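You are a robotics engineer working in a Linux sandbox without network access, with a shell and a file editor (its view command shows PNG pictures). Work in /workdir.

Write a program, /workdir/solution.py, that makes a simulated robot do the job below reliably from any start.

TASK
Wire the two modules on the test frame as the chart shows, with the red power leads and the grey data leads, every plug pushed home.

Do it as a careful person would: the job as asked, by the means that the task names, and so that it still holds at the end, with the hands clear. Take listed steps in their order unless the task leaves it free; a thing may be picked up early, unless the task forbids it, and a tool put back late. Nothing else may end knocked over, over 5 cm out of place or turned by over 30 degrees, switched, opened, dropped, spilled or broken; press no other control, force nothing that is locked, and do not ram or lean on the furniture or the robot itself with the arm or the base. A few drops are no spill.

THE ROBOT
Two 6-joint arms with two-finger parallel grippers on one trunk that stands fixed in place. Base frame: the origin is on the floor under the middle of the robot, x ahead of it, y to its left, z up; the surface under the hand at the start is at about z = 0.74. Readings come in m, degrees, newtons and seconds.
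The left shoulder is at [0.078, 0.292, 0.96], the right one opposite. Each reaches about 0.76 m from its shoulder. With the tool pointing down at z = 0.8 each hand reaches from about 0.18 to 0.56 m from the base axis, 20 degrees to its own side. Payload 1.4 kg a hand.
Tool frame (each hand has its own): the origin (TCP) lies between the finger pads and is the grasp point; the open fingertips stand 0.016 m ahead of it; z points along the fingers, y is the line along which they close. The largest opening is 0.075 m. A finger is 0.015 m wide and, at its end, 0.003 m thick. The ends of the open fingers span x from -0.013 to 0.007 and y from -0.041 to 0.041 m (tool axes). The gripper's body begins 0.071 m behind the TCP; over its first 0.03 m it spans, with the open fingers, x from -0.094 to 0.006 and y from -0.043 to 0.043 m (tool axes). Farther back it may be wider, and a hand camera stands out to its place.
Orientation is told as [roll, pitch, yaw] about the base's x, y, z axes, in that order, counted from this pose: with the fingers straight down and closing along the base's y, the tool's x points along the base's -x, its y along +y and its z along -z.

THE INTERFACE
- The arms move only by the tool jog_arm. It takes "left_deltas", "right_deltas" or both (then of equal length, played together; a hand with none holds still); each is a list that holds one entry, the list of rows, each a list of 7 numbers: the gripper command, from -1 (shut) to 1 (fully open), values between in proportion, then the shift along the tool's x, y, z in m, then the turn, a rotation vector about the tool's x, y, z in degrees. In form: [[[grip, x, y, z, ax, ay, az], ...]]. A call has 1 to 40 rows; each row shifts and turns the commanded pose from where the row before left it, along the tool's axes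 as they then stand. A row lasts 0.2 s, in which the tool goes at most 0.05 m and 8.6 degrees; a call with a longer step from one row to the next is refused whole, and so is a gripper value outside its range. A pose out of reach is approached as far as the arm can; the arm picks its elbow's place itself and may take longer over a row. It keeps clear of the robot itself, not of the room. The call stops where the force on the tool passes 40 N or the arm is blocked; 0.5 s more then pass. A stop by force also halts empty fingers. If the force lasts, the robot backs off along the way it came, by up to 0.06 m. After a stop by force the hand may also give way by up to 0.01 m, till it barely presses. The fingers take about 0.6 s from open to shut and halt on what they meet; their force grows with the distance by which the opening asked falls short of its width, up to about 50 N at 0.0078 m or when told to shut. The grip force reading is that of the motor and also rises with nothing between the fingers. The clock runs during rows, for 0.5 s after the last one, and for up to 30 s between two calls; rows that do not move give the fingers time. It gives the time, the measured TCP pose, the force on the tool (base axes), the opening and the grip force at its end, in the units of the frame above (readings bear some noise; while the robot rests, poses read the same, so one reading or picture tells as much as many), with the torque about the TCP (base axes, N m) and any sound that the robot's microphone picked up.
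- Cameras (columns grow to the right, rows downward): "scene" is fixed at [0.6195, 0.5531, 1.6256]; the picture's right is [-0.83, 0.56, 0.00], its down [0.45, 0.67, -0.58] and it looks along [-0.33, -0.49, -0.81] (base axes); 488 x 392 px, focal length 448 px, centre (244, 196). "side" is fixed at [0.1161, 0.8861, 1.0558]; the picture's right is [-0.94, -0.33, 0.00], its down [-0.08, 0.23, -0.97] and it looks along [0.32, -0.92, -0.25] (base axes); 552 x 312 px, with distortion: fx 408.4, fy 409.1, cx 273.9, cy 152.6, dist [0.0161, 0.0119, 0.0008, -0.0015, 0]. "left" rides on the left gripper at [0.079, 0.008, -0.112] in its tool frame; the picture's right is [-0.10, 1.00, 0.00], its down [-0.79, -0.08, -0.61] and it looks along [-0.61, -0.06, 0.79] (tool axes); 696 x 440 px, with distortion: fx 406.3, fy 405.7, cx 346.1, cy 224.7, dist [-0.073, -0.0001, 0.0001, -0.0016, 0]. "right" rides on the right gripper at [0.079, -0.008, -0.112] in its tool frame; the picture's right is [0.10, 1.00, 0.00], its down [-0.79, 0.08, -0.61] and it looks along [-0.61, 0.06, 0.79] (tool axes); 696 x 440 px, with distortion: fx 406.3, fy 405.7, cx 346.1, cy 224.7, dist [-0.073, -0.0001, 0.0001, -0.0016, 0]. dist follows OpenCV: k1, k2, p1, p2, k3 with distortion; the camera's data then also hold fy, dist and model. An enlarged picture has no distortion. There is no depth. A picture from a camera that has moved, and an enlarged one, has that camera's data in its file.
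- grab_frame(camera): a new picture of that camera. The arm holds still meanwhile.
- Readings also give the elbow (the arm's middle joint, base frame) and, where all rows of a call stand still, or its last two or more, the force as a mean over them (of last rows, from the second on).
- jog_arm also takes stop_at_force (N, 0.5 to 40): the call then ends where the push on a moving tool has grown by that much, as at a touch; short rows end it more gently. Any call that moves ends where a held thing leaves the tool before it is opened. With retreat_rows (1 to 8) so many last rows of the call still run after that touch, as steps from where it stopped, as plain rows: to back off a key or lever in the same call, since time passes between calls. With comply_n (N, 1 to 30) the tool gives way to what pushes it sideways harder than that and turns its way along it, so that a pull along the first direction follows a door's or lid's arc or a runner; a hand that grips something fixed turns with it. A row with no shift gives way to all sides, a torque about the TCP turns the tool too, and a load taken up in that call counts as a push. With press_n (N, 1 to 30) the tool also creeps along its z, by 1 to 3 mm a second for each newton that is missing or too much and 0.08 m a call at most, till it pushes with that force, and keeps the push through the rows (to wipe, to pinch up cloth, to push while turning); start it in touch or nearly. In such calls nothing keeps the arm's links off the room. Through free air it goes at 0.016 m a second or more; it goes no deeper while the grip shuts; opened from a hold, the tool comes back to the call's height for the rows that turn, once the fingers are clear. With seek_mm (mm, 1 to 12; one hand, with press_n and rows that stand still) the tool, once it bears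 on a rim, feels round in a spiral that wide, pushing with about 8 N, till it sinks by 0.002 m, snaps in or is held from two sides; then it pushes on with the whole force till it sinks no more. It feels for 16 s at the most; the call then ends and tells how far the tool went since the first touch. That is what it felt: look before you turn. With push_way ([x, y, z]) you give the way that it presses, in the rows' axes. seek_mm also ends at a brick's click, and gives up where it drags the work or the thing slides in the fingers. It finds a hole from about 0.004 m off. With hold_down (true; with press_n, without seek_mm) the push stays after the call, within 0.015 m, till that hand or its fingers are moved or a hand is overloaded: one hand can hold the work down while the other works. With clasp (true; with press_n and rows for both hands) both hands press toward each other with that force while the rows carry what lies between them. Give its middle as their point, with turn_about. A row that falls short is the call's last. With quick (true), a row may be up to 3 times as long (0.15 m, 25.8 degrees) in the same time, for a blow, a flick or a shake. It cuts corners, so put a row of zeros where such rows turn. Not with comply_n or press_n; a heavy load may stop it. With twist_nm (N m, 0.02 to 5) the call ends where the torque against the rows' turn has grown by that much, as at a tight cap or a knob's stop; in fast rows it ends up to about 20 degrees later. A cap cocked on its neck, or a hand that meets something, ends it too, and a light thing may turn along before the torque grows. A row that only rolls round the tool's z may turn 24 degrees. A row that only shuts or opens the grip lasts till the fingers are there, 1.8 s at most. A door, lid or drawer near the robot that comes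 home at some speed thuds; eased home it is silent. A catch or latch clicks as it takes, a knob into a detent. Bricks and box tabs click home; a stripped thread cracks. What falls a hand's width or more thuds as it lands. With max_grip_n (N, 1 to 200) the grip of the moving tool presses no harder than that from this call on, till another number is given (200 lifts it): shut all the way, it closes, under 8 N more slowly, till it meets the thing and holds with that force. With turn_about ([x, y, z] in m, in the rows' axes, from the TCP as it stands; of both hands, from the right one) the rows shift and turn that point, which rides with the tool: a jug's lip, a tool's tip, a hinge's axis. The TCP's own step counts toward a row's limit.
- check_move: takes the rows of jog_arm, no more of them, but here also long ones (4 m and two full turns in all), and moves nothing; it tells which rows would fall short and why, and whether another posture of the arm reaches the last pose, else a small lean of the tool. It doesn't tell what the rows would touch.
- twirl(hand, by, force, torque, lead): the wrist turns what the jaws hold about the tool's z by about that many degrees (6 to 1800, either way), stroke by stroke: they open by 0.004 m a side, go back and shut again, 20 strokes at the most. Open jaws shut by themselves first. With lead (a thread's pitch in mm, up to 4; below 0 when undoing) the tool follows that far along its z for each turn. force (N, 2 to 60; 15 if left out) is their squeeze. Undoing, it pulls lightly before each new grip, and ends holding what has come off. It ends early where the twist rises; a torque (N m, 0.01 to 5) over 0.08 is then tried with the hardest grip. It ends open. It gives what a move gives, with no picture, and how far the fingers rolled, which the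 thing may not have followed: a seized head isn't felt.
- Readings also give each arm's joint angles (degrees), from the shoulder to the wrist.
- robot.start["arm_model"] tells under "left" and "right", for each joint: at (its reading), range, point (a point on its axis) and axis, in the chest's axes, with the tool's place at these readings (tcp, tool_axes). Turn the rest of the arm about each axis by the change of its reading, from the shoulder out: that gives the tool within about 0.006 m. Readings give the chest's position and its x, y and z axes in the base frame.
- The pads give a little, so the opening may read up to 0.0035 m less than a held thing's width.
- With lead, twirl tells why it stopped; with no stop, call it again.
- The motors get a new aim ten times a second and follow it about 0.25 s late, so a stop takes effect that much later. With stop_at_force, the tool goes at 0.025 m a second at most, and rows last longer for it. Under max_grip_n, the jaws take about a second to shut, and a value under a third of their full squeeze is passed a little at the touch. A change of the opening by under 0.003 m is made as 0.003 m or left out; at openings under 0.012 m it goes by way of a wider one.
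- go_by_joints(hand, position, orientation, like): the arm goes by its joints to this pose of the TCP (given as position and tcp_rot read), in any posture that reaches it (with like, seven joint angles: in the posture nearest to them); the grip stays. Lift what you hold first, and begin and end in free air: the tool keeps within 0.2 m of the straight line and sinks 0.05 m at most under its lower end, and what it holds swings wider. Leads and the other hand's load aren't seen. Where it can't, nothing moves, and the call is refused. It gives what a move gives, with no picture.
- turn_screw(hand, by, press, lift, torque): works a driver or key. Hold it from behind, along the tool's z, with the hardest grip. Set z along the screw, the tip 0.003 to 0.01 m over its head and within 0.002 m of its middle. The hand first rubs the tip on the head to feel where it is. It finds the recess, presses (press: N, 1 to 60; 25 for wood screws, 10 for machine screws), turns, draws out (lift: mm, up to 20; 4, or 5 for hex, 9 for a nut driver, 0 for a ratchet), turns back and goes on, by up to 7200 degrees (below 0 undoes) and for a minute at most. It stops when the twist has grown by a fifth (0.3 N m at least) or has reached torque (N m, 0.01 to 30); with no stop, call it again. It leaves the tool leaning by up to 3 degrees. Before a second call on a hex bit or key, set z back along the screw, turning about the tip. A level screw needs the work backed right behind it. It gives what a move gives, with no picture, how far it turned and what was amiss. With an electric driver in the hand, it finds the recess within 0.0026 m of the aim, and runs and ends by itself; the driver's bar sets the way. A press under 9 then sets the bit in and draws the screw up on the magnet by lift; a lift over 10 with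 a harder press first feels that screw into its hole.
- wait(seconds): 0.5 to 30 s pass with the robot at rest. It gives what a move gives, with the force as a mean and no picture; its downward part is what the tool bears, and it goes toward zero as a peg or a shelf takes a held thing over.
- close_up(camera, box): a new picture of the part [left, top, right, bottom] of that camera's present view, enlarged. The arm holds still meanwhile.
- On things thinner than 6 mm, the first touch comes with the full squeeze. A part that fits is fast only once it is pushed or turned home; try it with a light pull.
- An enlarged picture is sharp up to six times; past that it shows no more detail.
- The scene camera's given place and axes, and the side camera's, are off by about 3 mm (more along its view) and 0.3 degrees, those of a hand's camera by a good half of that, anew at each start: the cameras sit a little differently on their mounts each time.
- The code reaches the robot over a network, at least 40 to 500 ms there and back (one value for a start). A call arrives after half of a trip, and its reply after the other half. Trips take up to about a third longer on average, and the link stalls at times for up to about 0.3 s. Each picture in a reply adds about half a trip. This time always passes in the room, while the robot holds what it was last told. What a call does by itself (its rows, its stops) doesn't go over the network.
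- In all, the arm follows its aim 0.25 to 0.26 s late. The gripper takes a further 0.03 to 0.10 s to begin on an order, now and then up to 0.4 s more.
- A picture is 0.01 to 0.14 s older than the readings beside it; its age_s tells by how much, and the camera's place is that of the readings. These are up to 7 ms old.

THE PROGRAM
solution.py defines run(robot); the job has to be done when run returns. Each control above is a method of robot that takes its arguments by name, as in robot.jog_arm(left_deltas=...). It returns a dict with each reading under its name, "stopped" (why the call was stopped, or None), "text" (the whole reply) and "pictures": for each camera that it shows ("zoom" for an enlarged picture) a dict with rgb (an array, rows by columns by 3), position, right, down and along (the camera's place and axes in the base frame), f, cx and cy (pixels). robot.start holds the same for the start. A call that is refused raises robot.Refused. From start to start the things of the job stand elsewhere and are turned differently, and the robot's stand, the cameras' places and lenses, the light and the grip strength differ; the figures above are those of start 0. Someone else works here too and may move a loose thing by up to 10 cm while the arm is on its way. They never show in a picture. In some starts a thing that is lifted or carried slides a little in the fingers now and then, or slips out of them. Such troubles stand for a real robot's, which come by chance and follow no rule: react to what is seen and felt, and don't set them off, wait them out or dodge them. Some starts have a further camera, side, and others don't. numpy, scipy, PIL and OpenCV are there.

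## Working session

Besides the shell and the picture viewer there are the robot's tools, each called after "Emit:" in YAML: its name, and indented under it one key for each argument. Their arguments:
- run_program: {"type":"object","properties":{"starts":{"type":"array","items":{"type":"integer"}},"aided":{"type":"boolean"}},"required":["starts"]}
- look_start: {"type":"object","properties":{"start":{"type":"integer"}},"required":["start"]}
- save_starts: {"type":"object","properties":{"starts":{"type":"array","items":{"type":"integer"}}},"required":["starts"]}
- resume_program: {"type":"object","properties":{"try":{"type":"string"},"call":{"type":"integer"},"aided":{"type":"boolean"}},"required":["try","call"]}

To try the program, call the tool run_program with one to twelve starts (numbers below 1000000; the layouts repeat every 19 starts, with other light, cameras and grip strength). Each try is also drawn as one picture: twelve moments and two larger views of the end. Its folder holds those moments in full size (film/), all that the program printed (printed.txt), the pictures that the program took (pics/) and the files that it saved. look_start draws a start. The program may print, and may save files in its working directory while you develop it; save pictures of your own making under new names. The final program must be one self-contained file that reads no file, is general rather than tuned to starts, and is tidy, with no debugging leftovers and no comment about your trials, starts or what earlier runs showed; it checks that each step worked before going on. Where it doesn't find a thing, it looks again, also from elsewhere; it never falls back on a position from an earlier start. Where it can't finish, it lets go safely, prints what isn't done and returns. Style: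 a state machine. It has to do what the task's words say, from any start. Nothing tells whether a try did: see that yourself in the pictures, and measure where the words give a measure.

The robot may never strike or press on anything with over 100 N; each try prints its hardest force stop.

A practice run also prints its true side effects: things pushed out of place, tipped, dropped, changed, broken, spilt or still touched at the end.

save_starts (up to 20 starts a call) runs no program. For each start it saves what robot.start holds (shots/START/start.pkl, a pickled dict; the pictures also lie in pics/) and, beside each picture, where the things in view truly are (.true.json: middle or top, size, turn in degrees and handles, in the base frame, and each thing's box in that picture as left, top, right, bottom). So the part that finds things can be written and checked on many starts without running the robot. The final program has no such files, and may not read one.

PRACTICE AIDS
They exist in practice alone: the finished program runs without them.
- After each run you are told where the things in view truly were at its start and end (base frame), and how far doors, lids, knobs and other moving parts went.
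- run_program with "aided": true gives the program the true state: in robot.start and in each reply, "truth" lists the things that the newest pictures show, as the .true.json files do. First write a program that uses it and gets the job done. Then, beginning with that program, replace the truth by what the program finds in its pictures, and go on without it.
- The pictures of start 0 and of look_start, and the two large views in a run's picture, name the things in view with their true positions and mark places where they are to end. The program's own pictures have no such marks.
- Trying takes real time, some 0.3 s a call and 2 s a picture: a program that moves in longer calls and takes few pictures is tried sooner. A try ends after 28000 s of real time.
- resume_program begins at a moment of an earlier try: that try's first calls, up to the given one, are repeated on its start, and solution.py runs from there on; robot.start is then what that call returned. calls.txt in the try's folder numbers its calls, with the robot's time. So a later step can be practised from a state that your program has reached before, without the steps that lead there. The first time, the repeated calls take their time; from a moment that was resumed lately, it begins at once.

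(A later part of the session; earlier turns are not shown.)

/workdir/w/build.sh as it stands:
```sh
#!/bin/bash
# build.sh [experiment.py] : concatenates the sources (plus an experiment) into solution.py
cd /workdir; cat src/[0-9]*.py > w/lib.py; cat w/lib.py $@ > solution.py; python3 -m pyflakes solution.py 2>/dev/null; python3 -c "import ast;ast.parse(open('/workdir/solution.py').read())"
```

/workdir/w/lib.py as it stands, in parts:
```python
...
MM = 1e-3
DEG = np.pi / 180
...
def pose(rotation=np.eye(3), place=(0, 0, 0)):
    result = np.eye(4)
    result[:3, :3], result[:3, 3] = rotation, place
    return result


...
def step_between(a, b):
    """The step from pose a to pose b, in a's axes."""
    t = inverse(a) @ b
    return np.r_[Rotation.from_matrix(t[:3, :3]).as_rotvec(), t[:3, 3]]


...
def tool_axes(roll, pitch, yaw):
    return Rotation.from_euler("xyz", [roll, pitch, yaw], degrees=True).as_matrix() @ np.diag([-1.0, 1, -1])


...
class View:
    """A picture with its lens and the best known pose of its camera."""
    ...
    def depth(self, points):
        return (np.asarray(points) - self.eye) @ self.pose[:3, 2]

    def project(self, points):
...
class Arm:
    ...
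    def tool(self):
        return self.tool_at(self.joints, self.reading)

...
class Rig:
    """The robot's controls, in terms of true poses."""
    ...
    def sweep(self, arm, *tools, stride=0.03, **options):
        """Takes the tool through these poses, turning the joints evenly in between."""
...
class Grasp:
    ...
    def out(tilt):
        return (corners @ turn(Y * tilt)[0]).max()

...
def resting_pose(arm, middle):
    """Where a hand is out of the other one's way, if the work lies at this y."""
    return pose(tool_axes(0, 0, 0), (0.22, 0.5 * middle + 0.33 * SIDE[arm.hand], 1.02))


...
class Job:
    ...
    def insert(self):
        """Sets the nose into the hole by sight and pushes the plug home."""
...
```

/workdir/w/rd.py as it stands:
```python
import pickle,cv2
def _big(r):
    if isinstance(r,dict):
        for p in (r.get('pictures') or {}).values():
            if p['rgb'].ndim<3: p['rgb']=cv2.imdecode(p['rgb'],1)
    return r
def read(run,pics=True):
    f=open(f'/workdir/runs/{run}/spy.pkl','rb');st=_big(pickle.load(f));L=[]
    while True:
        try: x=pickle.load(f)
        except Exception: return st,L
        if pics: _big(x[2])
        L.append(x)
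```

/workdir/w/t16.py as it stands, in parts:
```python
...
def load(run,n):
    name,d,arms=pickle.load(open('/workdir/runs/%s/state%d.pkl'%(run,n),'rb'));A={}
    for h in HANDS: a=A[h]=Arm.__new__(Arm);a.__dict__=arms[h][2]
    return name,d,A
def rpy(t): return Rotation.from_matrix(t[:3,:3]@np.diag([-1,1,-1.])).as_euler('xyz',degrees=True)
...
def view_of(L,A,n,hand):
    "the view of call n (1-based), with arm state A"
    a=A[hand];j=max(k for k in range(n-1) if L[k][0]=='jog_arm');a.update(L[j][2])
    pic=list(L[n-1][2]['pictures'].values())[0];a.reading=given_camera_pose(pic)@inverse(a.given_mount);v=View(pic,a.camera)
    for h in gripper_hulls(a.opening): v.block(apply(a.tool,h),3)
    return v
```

```bash
cd /workdir; grep -n "SETBACK" -B8 runs/048_start3/log.txt | grep -v FALSE | cut -c1-200 | sed -n 1,60p; ls runs/048_start3 | head -50 | tr '\n' ' '; w/m 3 0.7 runs/048_start3/v{039,043,050,086,088,083s}.jpg
```

```text
99-[82]   plug [  12.9 -302.8    8.4] [-85.3  -2.1 -12.3] 0.34 26 0.2s true d[ 3.2 23.1 -2.4] yaw -179 tilt 90
100-[83]   pick [-143.8  195.5    7.9] others [[-108.0, 311.0], [-104.0, 352.0]]
101-[84] inspect left 
102-[86]   plug [-141.5  194.9    7.1] [-173.7   -0.8   -0.4] 0.88 91 0.7s true p[-1.5 -1.7 -1.1] yaw -174 tilt 90
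103-[86]   plug [-141.5  194.9    7. ] [-173.7   -0.9   -0.5] 0.88 91 0.1s true p[-1.5 -1.7 -1. ] yaw -174 tilt 90
104-[86]   grasp (0, 15, 4.5, 0) 0.0s
105-[86] take left 
106-[88]   plug [-141.5  194.9    7. ] [-173.7   -0.9   -0.5] 0.00 0 0.3s true p[-1.5 -1.7 -1. ] yaw -174 tilt 90
107:[88] SETBACK the plug isn't where it was seen
--
185-[139]   plug [  88.9 -437.4   -1. ] [ 14.2 -12.1 -21.9] 0.33 28 0.8s true d[-38.7   5.6   7. ] yaw -169 tilt 90
186-[139]   plug [  80.  -434.9   11.5] [ 15.5 -16.8 -19.5] 0.30 24 0.1s true d[-29.7   3.2  -5.5] yaw -169 tilt 90
187-[140]   plug [  47.8 -268.5   15.6] [-179.8    0.     2.8] 0.33 37 0.9s true d[-31.7 -11.3  -9.6] yaw -179 tilt 90
188-[140]   plug [  53.5 -266.1    6.5] [180.    2.8   3.9] 0.30 34 0.1s true d[-37.3 -13.7  -0.5] yaw -179 tilt 90
190-[141]   plug [  53.2 -268.1    7.7] [179.    5.1  -1.7] 0.28 29 0.1s true d[-37.1 -11.6  -1.7] yaw -179 tilt 90
191-[142]   pick [-108.5  311.1    7. ] others [[-105.0, 352.0], [-144.0, 196.0]]
192-[143] inspect left 
193:[144] SETBACK the hand doesn't get to its place
--
275-[197]   pick [-104.5  352.2    8. ] others [[-108.0, 311.0], [-144.0, 196.0]]
276-[198] inspect left 
277-[200]   plug [-102.5  353.4    6.5] [168.4  -4.1  -1.1] 0.30 32 0.7s true p[-1.7 -3.2 -0.5] yaw 168 tilt 90
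278-[200]   plug [-102.8  353.5    6.9] [167.9  -3.5  -0.4] 0.30 31 0.2s true p[-1.4 -3.3 -0.9] yaw 168 tilt 90
279-[200]   plug [-96.1 359.   21.9] [-89.2   2.  119.6] 0.36 39 1.8s true p[ -8.   -8.8 -15.9] yaw 168 tilt 90
280-[200]   plug [-90.  360.7  11.1] [-90.4  -0.2 120. ] 0.40 42 0.1s true p[-14.1 -10.5  -5.1] yaw 168 tilt 90
281:[200] SETBACK the plug isn't where it was seen
--
364-[253]   plug [   3.4 -308.6   10.6] [101.6   2.3  38.5] 0.27 29 0.1s true d[12.8 28.8 -4.6] yaw -179 tilt 90
365-[254]   pick [-143.3  195.9    8.4] others [[-108.0, 311.0], [-104.0, 352.0]]
366-[255] inspect left 
367-[257]   plug [-141.3  194.4    7.2] [-173.8    0.3   -0.2] 0.86 100 0.8s true p[-1.7 -1.3 -1.2] yaw -174 tilt 90
368-[257]   plug [-141.4  194.4    6.9] [-173.9   -0.4   -0.3] 0.85 88 0.1s true p[-1.7 -1.2 -0.9] yaw -174 tilt 90
369-[257]   grasp (0, 15, 4.5, 0) 0.0s
370-[257] take left 
371-[259]   plug [-141.4  194.4    6.9] [-173.9   -0.4   -0.3] 0.00 0 0.2s true p[-1.7 -1.2 -0.9] yaw -174 tilt 90
372:[259] SETBACK the plug isn't where it was seen
--
452-[311]   plug [  49.4 -267.4   12.1] [-179.    -1.3    1.1] 0.32 36 1.0s true d[-33.3 -12.4  -6.1] yaw -179 tilt 90
453-[311]   plug [  53.  -267.1    5.9] [-179.1   -2.     3. ] 0.36 41 0.2s true d[-36.9 -12.7   0.1] yaw -179 tilt 90
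454-[312]   plug [   6.3 -305.9   20.7] [-85.8  -1.9 -10.1] 0.37 30 0.9s true d[  9.8  26.1 -14.7] yaw -179 tilt 90
455-[312]   plug [  12.2 -303.     8.4] [-85.2  -1.3 -12.7] 0.31 26 0.1s true d[ 3.9 23.2 -2.4] yaw -179 tilt 90
456-[313]   pick [-108.3  311.1    7.2] others [[-104.0, 352.0], [-143.0, 196.0]]
457-[314] inspect left 
458:[315] SETBACK the hand doesn't get to its place
--
541-[368]   plug [  53.1 -270.3   10.5] [ 2.5  6.8 91.8] 0.33 31 0.1s true d[-37.   -9.5  -4.5] yaw -179 tilt 90
542-[369]   pick [-104.3  352.     7.9] others [[-108.0, 311.0], [-144.0, 195.0]]
543-[370] inspect left 
544-[372]   plug [-101.4  353.2    7.6] [168.3  -3.   -1.4] 0.37 39 0.6s true p[-2.7 -3.1 -1.6] yaw 168 tilt 90
545-[372]   plug [-101.4  353.2    7.4] [168.   -1.4  -1.3] 0.36 37 0.1s true p[-2.8 -3.1 -1.4] yaw 168 tilt 90
546-[372]   plug [-93.7 359.   17.7] [-83.   12.4 120. ] 0.34 38 1.8s true p[-10.4  -8.8 -11.7] yaw 168 tilt 90
547-[372]   plug [-91.7 356.6  14.2] [-81.9  14.4 120.2] 0.33 37 0.1s true p[-12.4  -6.4  -8.2] yaw 168 tilt 90
548:[372] SETBACK the plug isn't where it was seen
--
631-[425]   plug [  36.4 -259.5    8.1] [-83.4  -4.9  -8.2] 0.31 34 0.1s true d[-20.3 -20.3  -2.1] yaw -179 tilt 90
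632-[426]   pick [-143.6  195.4    7.9] others [[-108.0, 311.0], [-104.0, 352.0]]
633-[427] inspect left 
634-[429]   plug [-141.3  194.6    7.4] [-173.9   -0.8   -0.2] 0.87 101 0.7s true p[-1.7 -1.5 -1.4] yaw -174 tilt 90
635-[429]   plug [-141.3  194.6    7.3] [-173.9   -1.3   -0.3] 0.86 89 0.1s true p[-1.7 -1.5 -1.3] yaw -174 tilt 90
636-[429]   grasp (0, 10, 4.5, 0) 0.0s
calls.txt film film.png log.txt pics printed.txt solution.py spy.pkl state143.pkl state145.pkl state148.pkl state198.pkl state201.pkl state204.pkl state255.pkl state260.pkl state263.pkl state314.pkl state316.pkl state319.pkl state32.pkl state370.pkl state373.pkl state376.pkl state4.pkl state427.pkl state432.pkl state435.pkl state84.pkl state89.pkl state92.pkl sum.txt v004.jpg v006.jpg v008.jpg v010.jpg v012.jpg v014.jpg v016.jpg v018.jpg v020.jpg v022.jpg v024.jpg v026.jpg v028.jpg v030.jpg v032.jpg v035.jpg v036.jpg v037.jpg 
```

View /workdir/w/a.png

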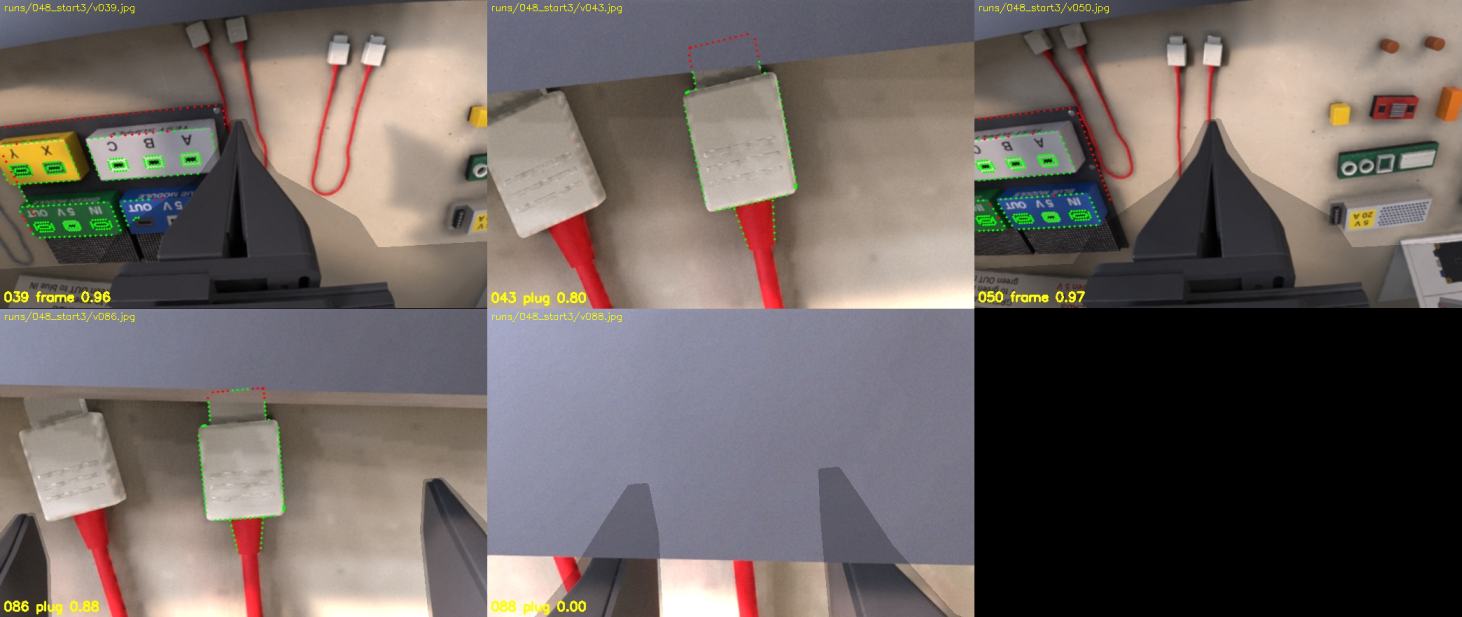

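```bash
cd /workdir; cat w/t16.py | head -50; cat w/j.py; python3 w/j.py runs/048_start3 142 146; python3 w/j.py runs/048_start3 197 201; w/m 3 0.7 runs/048_start3/v{200,372}.jpg runs/048_start3/v14*s.jpg runs/048_start8/v049.jpg runs/048_start8/v067.jpg runs/048_start9/v065.jpg
```

```text
import sys,pickle;sys.path.insert(0,'/workdir/w')
from lib import *
from rd import read
np.set_printoptions(precision=1,suppress=True,linewidth=200)
def load(run,n):
    name,d,arms=pickle.load(open('/workdir/runs/%s/state%d.pkl'%(run,n),'rb'));A={}
    for h in HANDS: a=A[h]=Arm.__new__(Arm);a.__dict__=arms[h][2]
    return name,d,A
def rpy(t): return Rotation.from_matrix(t[:3,:3]@np.diag([-1,1,-1.])).as_euler('xyz',degrees=True)
if __name__=='__main__':
    st,L=read('043_start13',False)
    _,d,A=load('043_start13',45);a=A['right']
    print(a.limits.T/DEG, a.errors[:12]/DEG, sv if 0 else '')
    for i in (41,43,45,48,49):
        j=max(k for k in range(i) if L[k][0]=='jog_arm');a.update(L[j][2]);P=a.reading
        print(i+1,'from',P[:3,3]*1e3,rpy(P))
        for row in L[i][1]['right_deltas'][0]:
            P=P@from_step(np.r_[np.array(row[4:])*DEG,row[1:4]]);q,m=a.solve(P,a.joints);print('   ',P[:3,3]*1e3,rpy(P),q/DEG,m/DEG)
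            if i>44: pass
        if i==45: break
def view_of(L,A,n,hand):
    "the view of call n (1-based), with arm state A"
    a=A[hand];j=max(k for k in range(n-1) if L[k][0]=='jog_arm');a.update(L[j][2])
    pic=list(L[n-1][2]['pictures'].values())[0];a.reading=given_camera_pose(pic)@inverse(a.given_mount);v=View(pic,a.camera)
    for h in gripper_hulls(a.opening): v.block(apply(a.tool,h),3)
    return v
import sys;sys.path.insert(0,'/workdir/w')
from t16 import *
run,a,b=sys.argv[1],int(sys.argv[2]),int(sys.argv[3])
import glob
ns=sorted(int(f.split('state')[1][:-4]) for f in glob.glob('/workdir/runs/%s/state*.pkl'%run));n0=max(n for n in ns if n<=a);_,d,A=load(run,n0);F=d['frame']
st,L=read(run,False);off=int(sys.argv[4]) if len(sys.argv)>4 else 0
for i in range(a,b+1):
    n,k,r=L[i-1-off]
    if n=='jog_arm' and isinstance(r,dict):
        h='left' if 'left_deltas' in k else 'right';arm=A[h];arm.update(r);T=inverse(F)@arm.tool
        print(i,h[0],len(k[h+'_deltas'][0]),T[:3,3]*1e3,rpy(T),'F',arm.force,'%.1f'%(arm.opening*1e3),'elb %.0f'%(arm.joints[2]/DEG),r.get('heard',''),(r['stopped'] or '')[:60])Traceback (most recent call last):
  File "/workdir/w/j.py", line 5, in <module>
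    ns=sorted(int(f.split('state')[1][:-4]) for f in glob.glob('/workdir/runs/%s/state*.pkl'%run));n0=max(n for n in ns if n<=a);_,d,A=load(run,n0);F=d['frame']
                                                                                                      ~~~^^^^^^^^^^^^^^^^^^^^^^^
ValueError: max() iterable argument is empty
Traceback (most recent call last):
  File "/workdir/w/j.py", line 5, in <module>
    ns=sorted(int(f.split('state')[1][:-4]) for f in glob.glob('/workdir/runs/%s/state*.pkl'%run));n0=max(n for n in ns if n<=a);_,d,A=load(run,n0);F=d['frame']
                                                                                                      ~~~^^^^^^^^^^^^^^^^^^^^^^^
ValueError: max() iterable argument is empty
```

View /workdir/w/a.png

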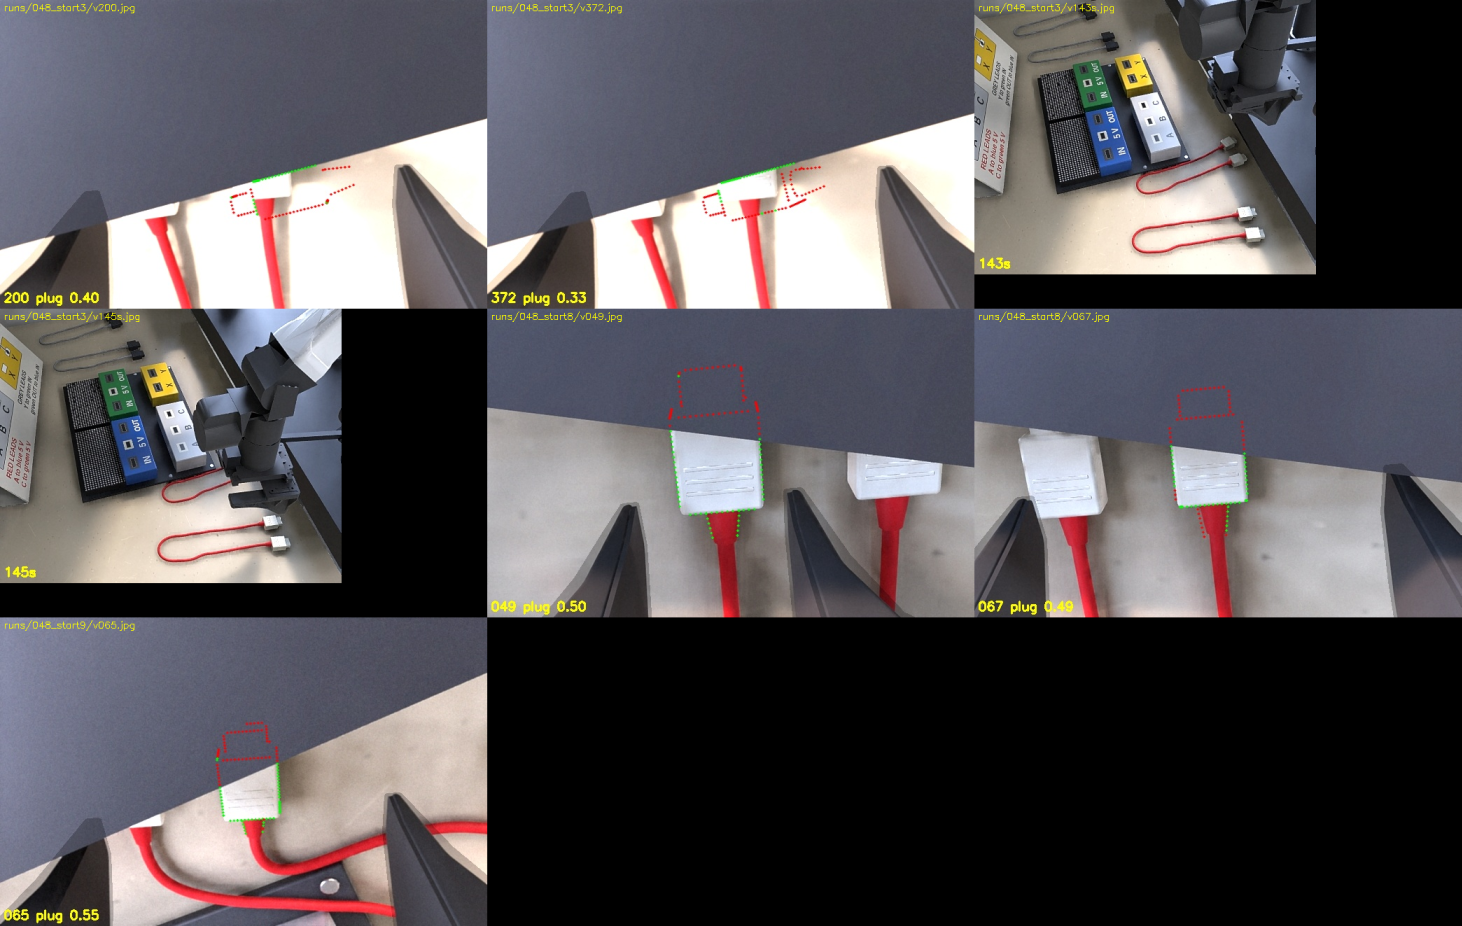

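```bash
cd /workdir; cat w/rd.py; cat > w/t40.py <<'E'
import sys,glob;sys.path.insert(0,'/workdir/w')
from t16 import *
def state_before(run,n):
    ns=sorted(int(f.split('state')[1][:-4]) for f in glob.glob('/workdir/runs/%s/state*.pkl'%run));return load(run,max(k for k in ns if k<=n))
cases={'048_start3':[(43,'left'),(86,'left'),(88,'left'),(200,'left'),(39,'left'),(50,'left')],'048_start8':[(49,'left'),(67,'left')],'048_start9':[(65,'left'),(48,'left')]}
ims=[]
for run,cs in cases.items():
    st,L=read(run,True)
    for n,h in cs:
        _,d,A=state_before(run,max(n,84) if run.endswith('3') else n);v=view_of(L,A,n,h)
        g=v.rgb;im=np.clip(g[:,:,::-1]*1.3,0,255).astype(np.uint8).copy()
        for x,z,c in((152,852,(0,255,0)),(152,872,(0,0,255)),(165,852,(255,0,0))):
            P=np.array([(x,y,z) for y in np.arange(-500,500,4)])*MM;P=P[v.depth(P)>0.01]
            for p in v.project(P):
                if abs(p).max()<2000: cv2.circle(im,tuple(map(int,p)),2,c,-1)
        print(run,n,v.eye*1e3,rpy(A[h].tool),A[h].tool[:3,3]*1e3)
        cv2.imwrite('w/p%d.png'%len(ims),im);ims.append(1)
E
python3 w/t40.py; w/m 4 0.55 w/p{0,1,2,3,4,5,6,7,8,9}.png
```

```text
import pickle,cv2
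def _big(r):
    if isinstance(r,dict):
        for p in (r.get('pictures') or {}).values():
            if p['rgb'].ndim<3: p['rgb']=cv2.imdecode(p['rgb'],1)
    return r
def read(run,pics=True):
    f=open(f'/workdir/runs/{run}/spy.pkl','rb');st=_big(pickle.load(f));L=[]
    while True:
        try: x=pickle.load(f)
        except Exception: return st,L
        if pics: _big(x[2])
        L.append(x)
048_start3 43 [ 160.9  202.7 1094.3] [-0.2 10.  -0.1] [219.2 193.  971.7]
048_start3 86 [169.3 196.3 948.5] [-0.6 25.1  6.3] [194.9 188.6 815. ]
048_start3 88 [146.2 192.2 909.5] [ 0.6 16.   6.4] [192.1 189.3 781.3]
048_start3 200 [126.9 373.5 923.7] [ -0.2  -0.3 -11.7] [202.8 347.9 813.6]
048_start3 39 [ 161.   202.7 1094.4] [-0.2 10.  -0.1] [219.4 193.  971.8]
048_start3 50 [ 157.   360.5 1089.9] [ 0.1  7.  -0.4] [221.7 351.  970.5]
048_start8 49 [153.8 205.1 901.5] [ 0.9  8.9 12.9] [213.4 213.  780.7]
048_start8 67 [148.  253.3 939.6] [-0.1 14.9 12.7] [195.5 256.3 813.4]
048_start9 65 [122.6 185.7 931.5] [ -0.6  -0.1 -20.5] [196.1 148.1 815.7]
048_start9 48 [143.1 129.3 902.1] [  1.3   5.5 -21.1] [206.6  98.9 778.7]
```

View /workdir/w/a.png

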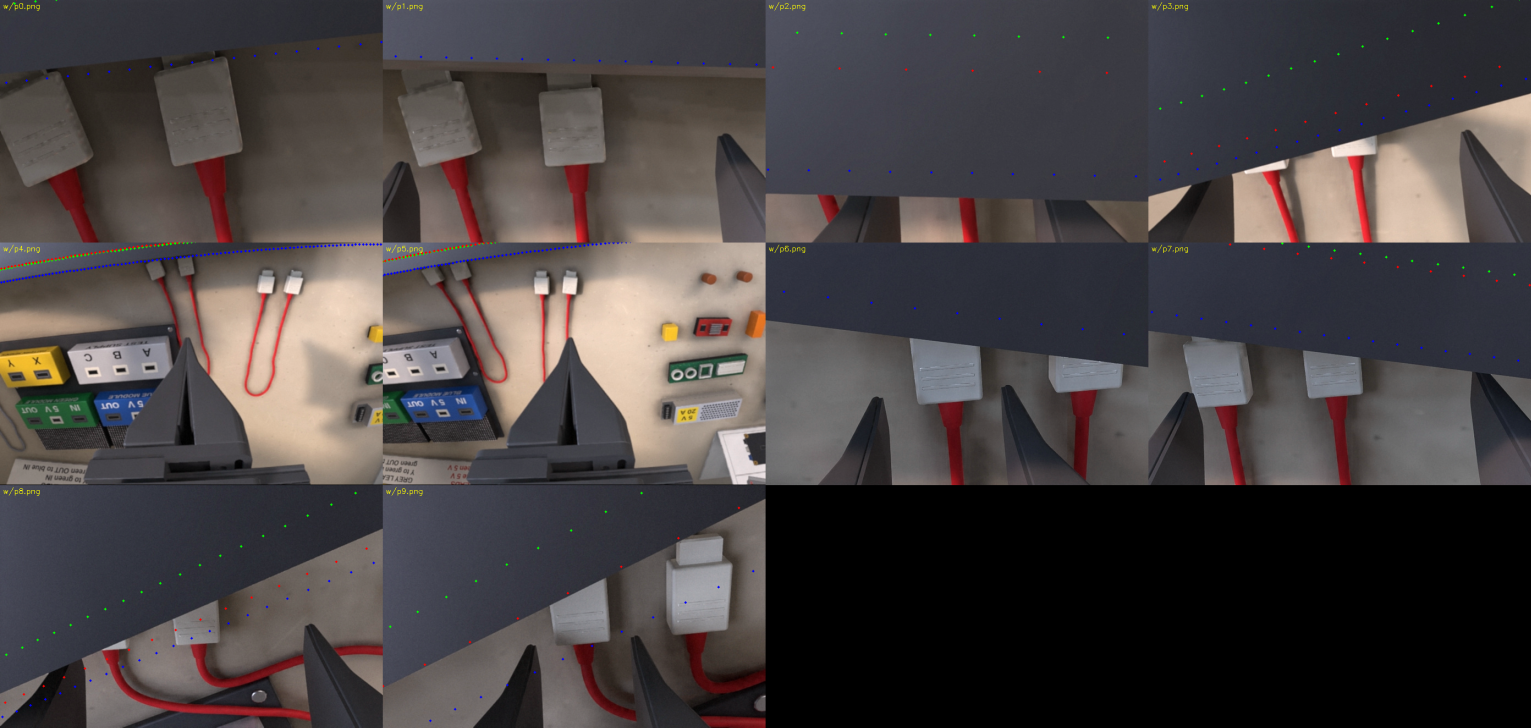

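```bash
cd /workdir; cat > w/t41.py <<'E'
import sys,glob;sys.path.insert(0,'/workdir/w')
from t16 import *
fs=[]
for k in range(19):
    st=pickle.load(open('shots/%d/start.pkl'%k,'rb'));v=View(st['pictures']['scene'])
    im=np.clip(v.rgb[:,:,::-1]*1.5,0,255).astype(np.uint8).copy();im=cv2.resize(im,None,fx=2,fy=2,interpolation=cv2.INTER_CUBIC)
    for x,z,c in((152,852,(0,255,0)),(170,852,(0,0,255))):
        P=np.array([(x,y,z) for y in np.arange(-500,500,25)])*MM
        for p in v.project(P): cv2.circle(im,tuple(map(int,p*2)),1,c,-1)
    c=(v.project(np.array([.16,.2,.852]))*2).astype(int);x0=max(0,c[0]-190);y0=max(0,c[1]-190);cv2.imwrite('w/p%d.png'%k,im[y0:y0+380,x0:x0+380])
    print(k,st['chest position'],np.array(st['pictures']['scene']['position']))
E
python3 w/t41.py; w/m 5 0.85 w/p{0..18}.png;  python3 w/j.py 048_start3 141 146
```

```text
0 [0.0, -0.0001, 0.9599] [0.6 0.6 1.6]
1 [0.0, 0.0, 0.96] [0.7 0.2 1.8]
2 [0.0001, -0.0, 0.9599] [0.6 0.6 1.5]
3 [0.0001, -0.0001, 0.96] [0.5 0.7 1.5]
4 [-0.0, -0.0002, 0.96] [0.7 0.4 1.6]
5 [-0.0, -0.0, 0.9601] [0.6 0.8 1.1]
6 [0.0001, -0.0, 0.9599] [0.1 0.6 1.4]
7 [-0.0001, -0.0, 0.96] [ 0.  -0.   1.5]
8 [0.0, 0.0001, 0.9598] [0.6 0.7 1.5]
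9 [0.0, -0.0001, 0.9601] [ 0.2 -0.1  1.8]
10 [-0.0, -0.0, 0.9602] [0.2 0.8 1.4]
11 [-0.0001, -0.0001, 0.96] [0.2 0.7 1.5]
12 [0.0, 0.0002, 0.9599] [0.7 0.4 1.6]
13 [-0.0002, 0.0003, 0.9599] [0.6 0.8 1.4]
14 [0.0001, 0.0, 0.96] [0.7 0.5 1.5]
15 [-0.0001, -0.0002, 0.9601] [0.1 0.7 1.4]
16 [-0.0, -0.0002, 0.9601] [0.7 0.5 1.4]
17 [0.0, 0.0002, 0.96] [0.7 0.6 1.5]
18 [-0.0001, 0.0, 0.9599] [0.1 0.8 1.1]
142 r 4 [-104.3 -329.1  285.3] [-0.1 -0.1  0.4] F [2.4 0.1 1.9] 0.0 elb 107  
144 l 11 [-100.7  312.3  116.3] [-0.  -1.6 -7.4] F [ 3.  -1.1  3.5] 74.5 elb 141  
146 l 5 [-100.8  312.3  116. ] [-0.  -1.6 -7.5] F [ 3.9 -0.3  3.5] 74.5 elb 141  
```

View /workdir/w/a.png

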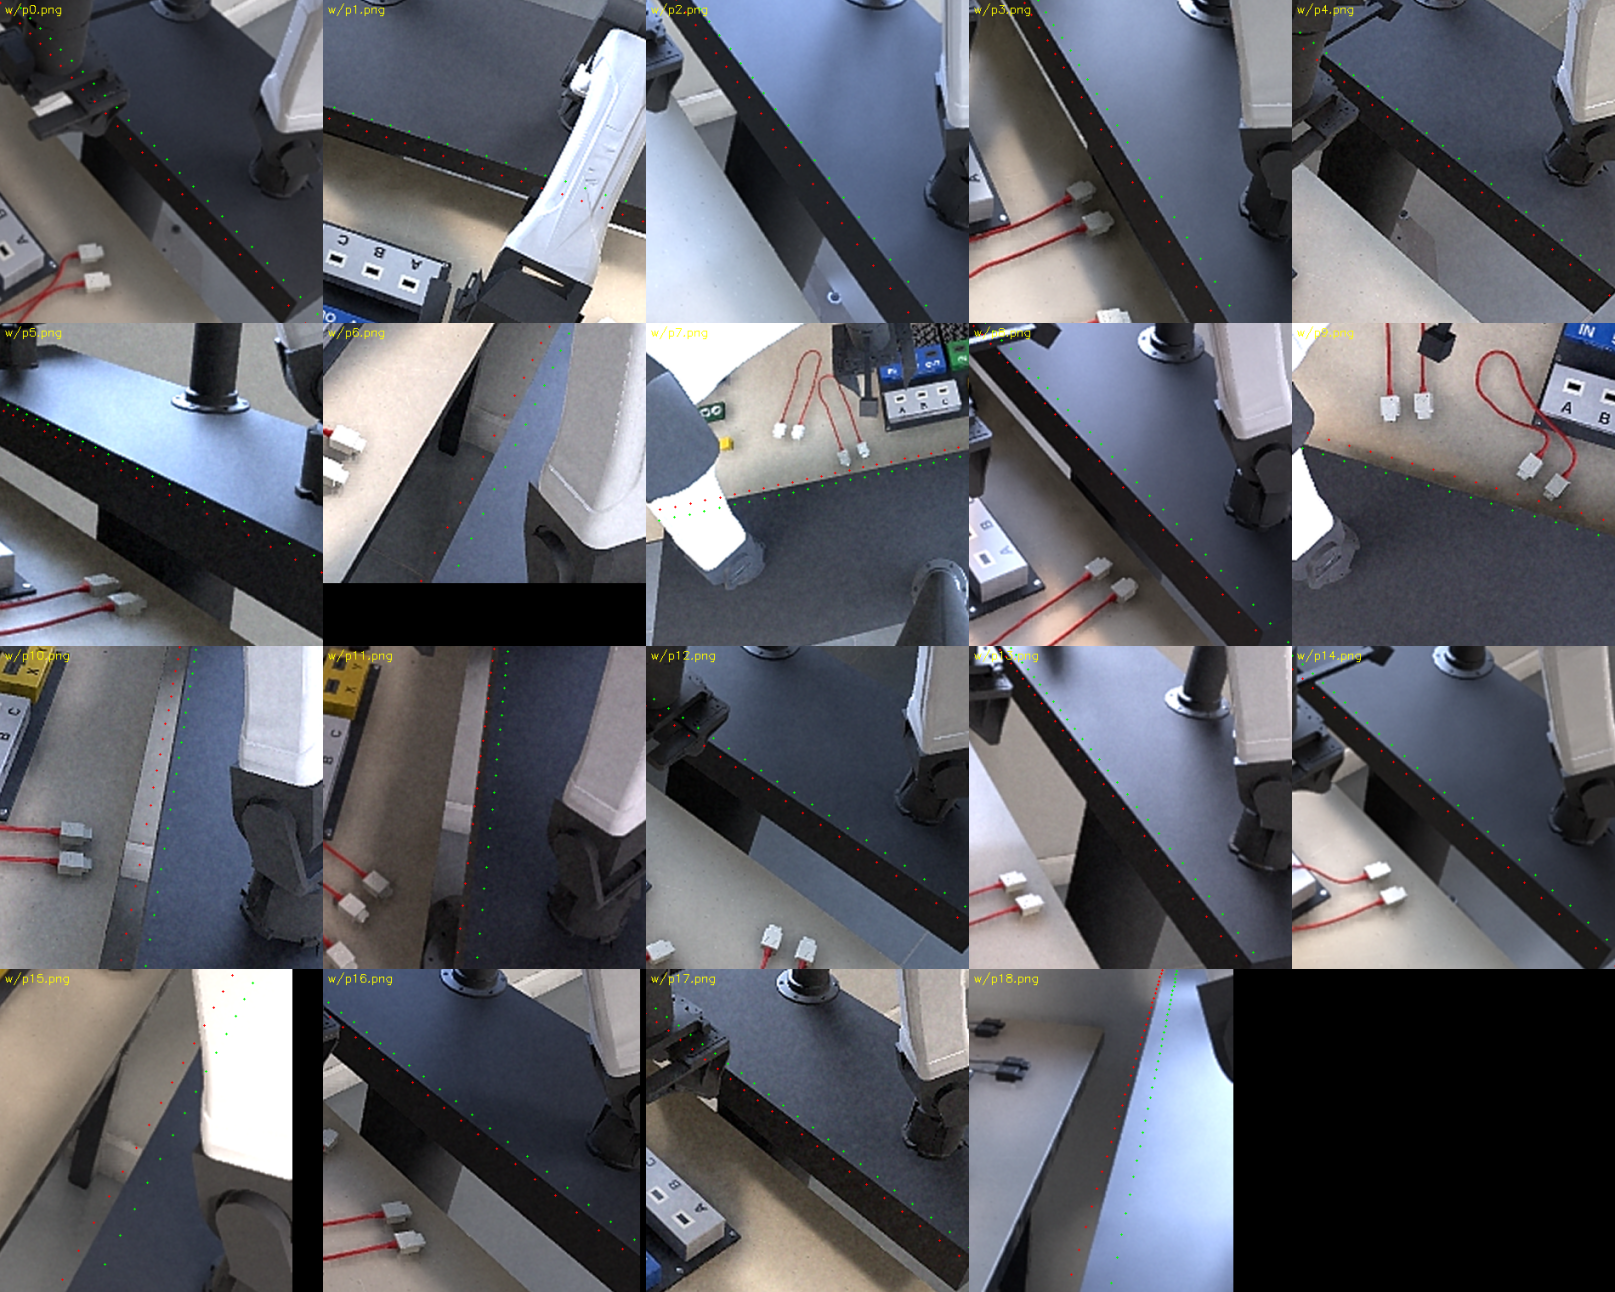

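```bash
cd /workdir; python3 - <<'E'
import sys;sys.path.insert(0,'w')
from t16 import *
st,L=read('048_start3',False)
for i in (144,146,147,199,315):
    n,k,r=L[i-1];print(i,n,len(k.get('left_deltas',[[]])[0]));print(r['text'][:1200] if isinstance(r,dict) else r);print()
E
```

```text
144 jog_arm 11
clock: 200.7
left_position: [0.2201, 0.3025, 0.8568]
left_tcp_rot: [-0.5, 0.7, -10.1]
left_ft_force: [3.0, -1.1, 3.5]
left_ft_torque: [-0.02, 0.39, 0.03]
left_opening: 0.0745
left_gripper_force: 0.0
left_joint angles: [1.2, -6.9, 0.0, 140.6, 47.2, 89.6, -8.9]
left_elbow: [0.0479, 0.3, 1.2218]
left hand out of reach, approached as far as the arm can: row 10 (row 10: the arm would meet the robot's body; short by 0.023 m and 0.0 degrees)
right_position: [0.2191, -0.3392, 1.0244]
right_tcp_rot: [1.0, -2.2, 1.2]
right_ft_force: [0.3, -0.6, 1.8]
right_ft_torque: [0.01, 0.0, 0.03]
right_opening: 0.0
right_gripper_force: 41.6
right_joint angles: [-11.8, -15.1, 0.0, 107.1, 86.0, 88.5, -13.0]
right_elbow: [0.0123, -0.29, 1.215]
left joints allow a turn about the tool's z of: [110.0, 0.0]
chest position: [0.0001, -0.0001, 0.96]
chest axes: [[1.0, 0.0, 0.0], [0.0, 1.0, 0.0], [0.0, 0.0, 1.0]]

146 jog_arm 5
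clock: 202.5
left_position: [0.22, 0.3025, 0.8566]
left_tcp_rot: [-0.5, 0.7, -10.2]
left_ft_force: [3.9, -0.3, 3.5]
left_mean force: [3.73, -0.04, 2.97]
left_ft_torque: [-0.02, 0.79, -0.05]
left_opening: 0.0745
left_gripper_force: 0.0
left_joint angles: [1.2, -6.9, 0.0, 140.6, 47.1, 89.6, -9.0]
left_elbow: [0.0479, 0.3, 1.2218]
right_position: [0.2191, -0.3392, 1.0244]
right_tcp_rot: [1.0, -2.2, 1.2]
right_ft_force: [1.7, -1.0, 0.5]
right_mean force: [1.3, -0.45, 1.28]
right_ft_torque: [0.01, -0.01, 0.02]
right_opening: 0.0
right_gripper_force: 41.3
right_joint angles: [-11.8, -15.1, 0.0, 107.1, 86.0, 88.5, -13.0]
right_elbow: [0.0123, -0.29, 1.215]
left joints allow a turn about the tool's z of: [110.0, 0.0]
chest position: [0.0001, -0.0001, 0.96]
chest axes: [[1.0, 0.0, 0.0], [0.0, 1.0, 0.0], [0.0, 0.0, 1.0]]

147 jog_arm 3
clock: 203.7
left_position: [0.22, 0.3025, 0.8566]
left_tcp_rot: [-0.5, 0.7, -10.2]
left_ft_force: [3.3, 0.1, 3.2]
left_mean force: [3.91, -0.03, 2.9]
left_ft_torque: [-0.04, 0.74, -0.02]
left_opening: 0.0745
left_gripper_force: 0.1
left_joint angles: [1.2, -6.9, 0.0, 140.6, 47.1, 89.6, -9.0]
left_elbow: [0.0479, 0.3, 1.2218]
right_position: [0.219, -0.3392, 1.0244]
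right_tcp_rot: [1.0, -2.2, 1.2]
right_ft_force: [1.2, -0.6, 1.0]
right_mean force: [0.95, -0.82, 0.83]
right_ft_torque: [0.01, -0.02, 0.0]
right_opening: 0.0
right_gripper_force: 42.2
right_joint angles: [-11.8, -15.1, 0.0, 107.1, 86.0, 88.5, -13.0]
right_elbow: [0.0123, -0.29, 1.215]
left joints allow a turn about the tool's z of: [110.0, 0.0]
chest position: [0.0001, -0.0001, 0.96]
chest axes: [[1.0, 0.0, 0.0], [0.0, 1.0, 0.0], [0.0, 0.0, 1.0]]

199 jog_arm 12
clock: 268.6
left_position: [0.2, 0.344, 0.8153]
left_tcp_rot: [-1.0, 1.8, -14.4]
left_ft_force: [0.5, 0.6, 2.4]
left_ft_torque: [-0.05, 0.07, -0.02]
left_opening: 0.0745
left_gripper_force: 0.1
left_joint angles: [-10.4, -2.7, 0.0, 148.7, 36.1, 89.8, -24.8]
left_elbow: [0.0679, 0.3011, 1.224]
right_position: [0.2199, -0.3365, 1.0196]
right_tcp_rot: [0.8, -2.2, 1.3]
right_ft_force: [0.0, -0.4, -0.3]
right_ft_torque: [0.03, 0.0, -0.03]
right_opening: 0.0
right_gripper_force: 41.3
right_joint angles: [-10.9, -15.2, 0.0, 108.3, 84.9, 88.8, -12.1]
right_elbow: [0.012, -0.2911, 1.2149]
left joints allow a turn about the tool's z of: [20.0, -10.0]
chest position: [0.0001, -0.0001, 0.96]
chest axes: [[1.0, 0.0, 0.0], [0.0, 1.0, 0.0], [0.0, 0.0, 1.0]]

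315 jog_arm 11
clock: 419.2
left_position: [0.2203, 0.3016, 0.8613]
left_tcp_rot: [0.0, 0.8, -10.2]
left_ft_force: [5.3, 0.7, 3.6]
left_ft_torque: [-0.01, 0.7, -0.03]
left_opening: 0.0749
left_gripper_force: 0.0
left_joint angles: [1.9, -7.5, 0.0, 139.9, 48.4, 90.2, -8.4]
left_elbow: [0.0451, 0.3, 1.222]
left hand out of reach, approached as far as the arm can: row 10 (row 10: the arm would meet the robot's body; short by 0.024 m and 1.0 degrees)
right_position: [0.2195, -0.3365, 1.0188]
right_tcp_rot: [0.7, -1.9, 1.1]
right_ft_force: [1.1, -1.6, 1.2]
right_ft_torque: [-0.02, 0.03, 0.03]
right_opening: 0.0
right_gripper_force: 41.8
right_joint angles: [-10.8, -15.1, 0.0, 108.4, 85.0, 89.0, -11.9]
right_elbow: [0.0119, -0.2911, 1.2149]
left joints allow a turn about the tool's z of: [110.0, 0.0]
chest position: [0.0001, -0.0001, 0.96]
chest axes: [[1.0, 0.0, 0.0], [0.0, 1.0, 0.0], [0.0, 0.0, 1.0]]
```

```bash
cd /workdir; ls runs/048_start1/*s.jpg; python3 - <<'E'
import cv2,glob
for i,f in enumerate(sorted(glob.glob('/workdir/runs/048_start1/v*s.jpg'))):
    im=cv2.imread(f);cv2.imwrite('/workdir/w/p%d.png'%i,cv2.resize(im,None,fx=1.5,fy=1.5,interpolation=cv2.INTER_CUBIC))
E
w/m 2 1 w/p{0,1,2,4}.png
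```

```text
runs/048_start1/v040s.jpg
runs/048_start1/v106s.jpg
runs/048_start1/v214s.jpg
runs/048_start1/v286s.jpg
runs/048_start1/v358s.jpg
```

View /workdir/w/a.png

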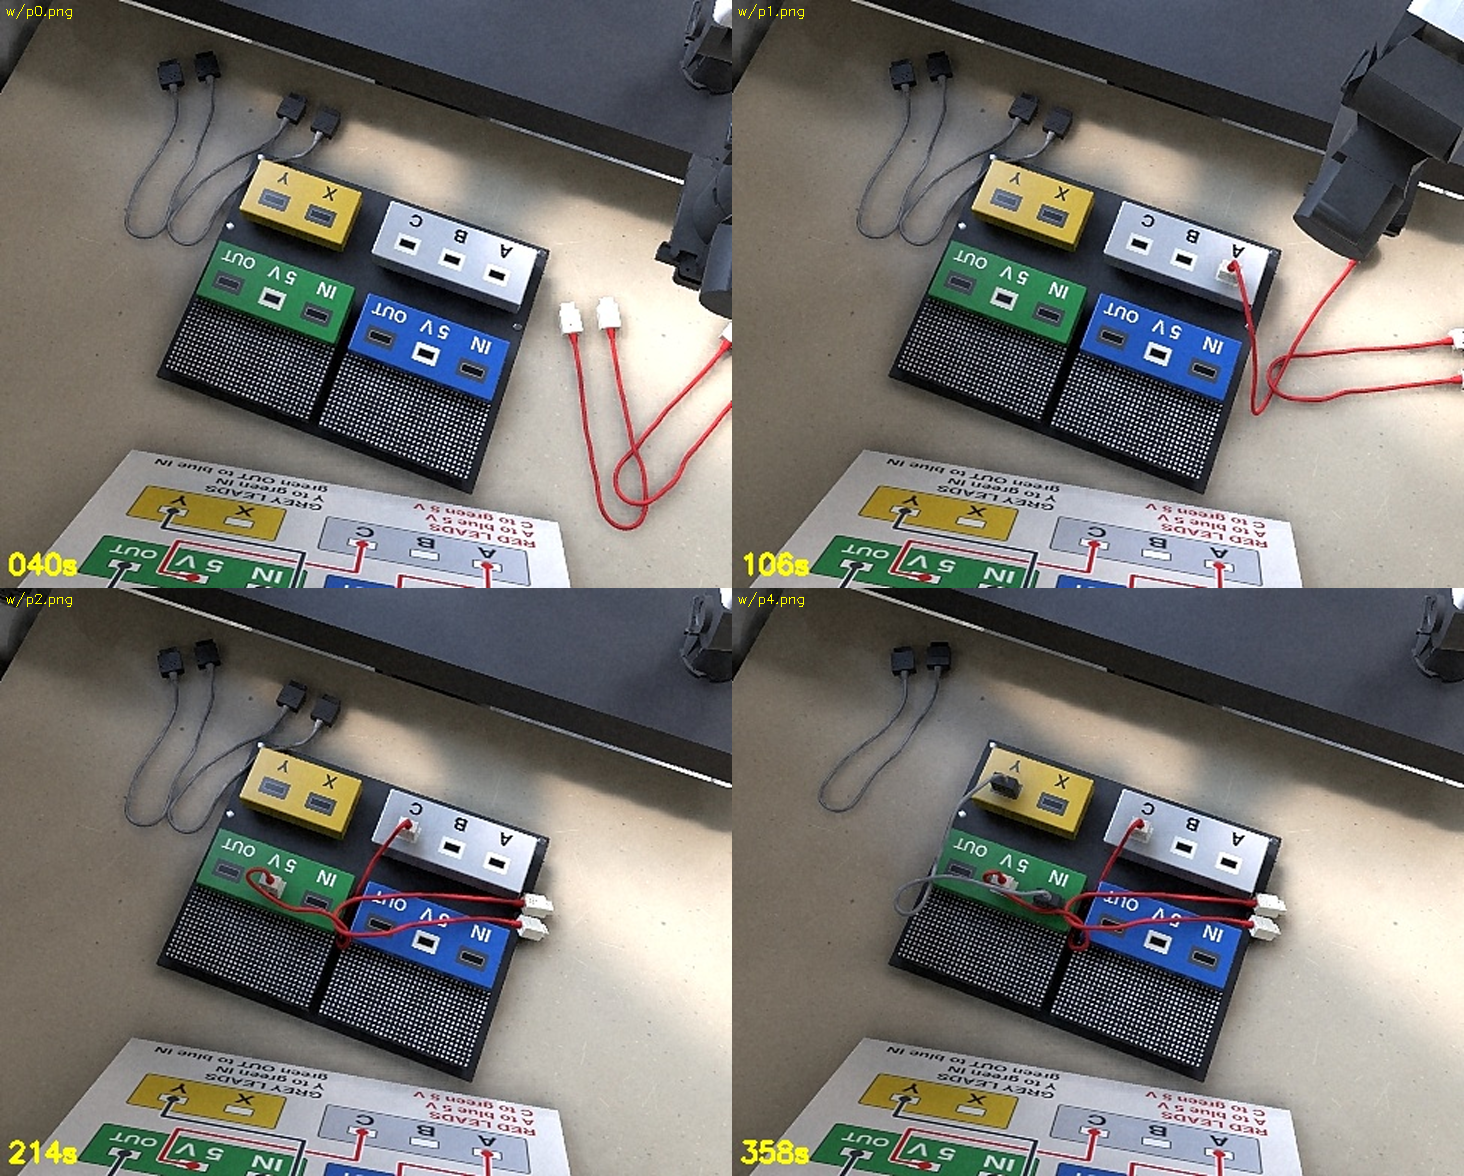

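```bash
cd /workdir; cat > w/x4.py <<'E'
import pickle as _pk
def run(robot):
    rig=Rig(robot);arm=rig.arms['left'];out=[]
    rig.sweep(rig.arms['right'],resting_pose(rig.arms['right'],0))
    rig.sweep(arm,pose(tool_axes(0,0,0),(.33,.25,.92)))
    first=True
    for grip in (-0.1,):
      for pitch,yaw in ((0,0),(20,0),(-20,0),(0,35),(0,-35),(20,35),(20,-35),(0,70),(0,-70)):
        for y in (.05,.15,.2,.25,.3,.35,.4,.45):
            for z in (.757,.78,.815,.86,.93):
                if (yaw or pitch<0) and z in(.78,.86): continue
                P=[arm.command]+[pose(tool_axes(0,pitch,yaw),(x,y,z)) for x in [.33]+list(np.arange(.29,.135,-.005))]
                rows=[[grip,*map(float,s[3:]),*map(float,s[:3]/DEG)] for s in (step_between(a,b) for a,b in zip(P,P[1:]))]
                try: r=robot.check_move(left_deltas=[rows]);t=r['text']
                except robot.Refused as e: t='REFUSED '+str(e)
                out.append((pitch,yaw,y,z,t))
                if first: print(t[:900]);first=False
        _pk.dump(out,open('map.pkl','wb'))
E
w/build.sh w/x4.py
```

```text
(no output)
```

Emit:
run_program:
  starts: [3]

```text
start 3: the program ran to its end; ended at 32 s after 250 calls; force stops 0; side effects: none; picture: runs/050_start3/film.png
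truly, at the start (base frame, m): red power lead middle [0.33, 0.305, 0.743]; power plug middle [0.219, 0.343, 0.746], turned -102.0 degrees; power plug middle [0.215, 0.301, 0.746], turned -97.0 degrees; red power lead middle [0.293, 0.18, 0.743]; power plug middle [0.18, 0.186, 0.746], turned -84.0 degrees; power plug middle [0.18, 0.141, 0.746], turned -74.0 degrees; grey data lead middle [0.453, -0.263, 0.743]; data plug middle [0.338, -0.245, 0.746], turned -89.0 degrees; data plug middle [0.339, -0.287, 0.746], turned -89.0 degrees; grey data lead middle [0.48, -0.396, 0.743]; data plug middle [0.364, -0.398, 0.746], turned -79.0 degrees; data plug middle [0.373, -0.439, 0.746], turned -79.0 degrees; wiring chart middle [0.692, -0.092, 0.873], turned -98.0 degrees
truly, at the end (base frame, m): red power lead middle [0.33, 0.305, 0.743]; power plug middle [0.219, 0.343, 0.746], turned -102.0 degrees; power plug middle [0.215, 0.301, 0.746], turned -97.0 degrees; red power lead middle [0.293, 0.18, 0.743]; power plug middle [0.18, 0.186, 0.746], turned -84.0 degrees; power plug middle [0.18, 0.141, 0.746], turned -74.0 degrees; grey data lead middle [0.453, -0.263, 0.743]; data plug middle [0.338, -0.245, 0.746], turned -89.0 degrees; data plug middle [0.339, -0.287, 0.746], turned -89.0 degrees; grey data lead middle [0.48, -0.396, 0.743]; data plug middle [0.364, -0.398, 0.746], turned -79.0 degrees; data plug middle [0.373, -0.439, 0.746], turned -79.0 degrees; relay middle [0.305, 0.495, 0.752], turned -89.0 degrees; fuse middle [0.225, 0.545, 0.752], turned -87.0 degrees; receiver card middle [0.305, 0.57, 0.749], turned -94.0 degrees; hub board middle [0.385, 0.575, 0.75], turned -87.0 degrees
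left hand would fall short: row 27, 28, 29, 30, 31, 32 (row 27: the arm would meet the robot's body; short by 0.007 m and 0.0 degrees; no clear posture reaches the last pose from here)
```

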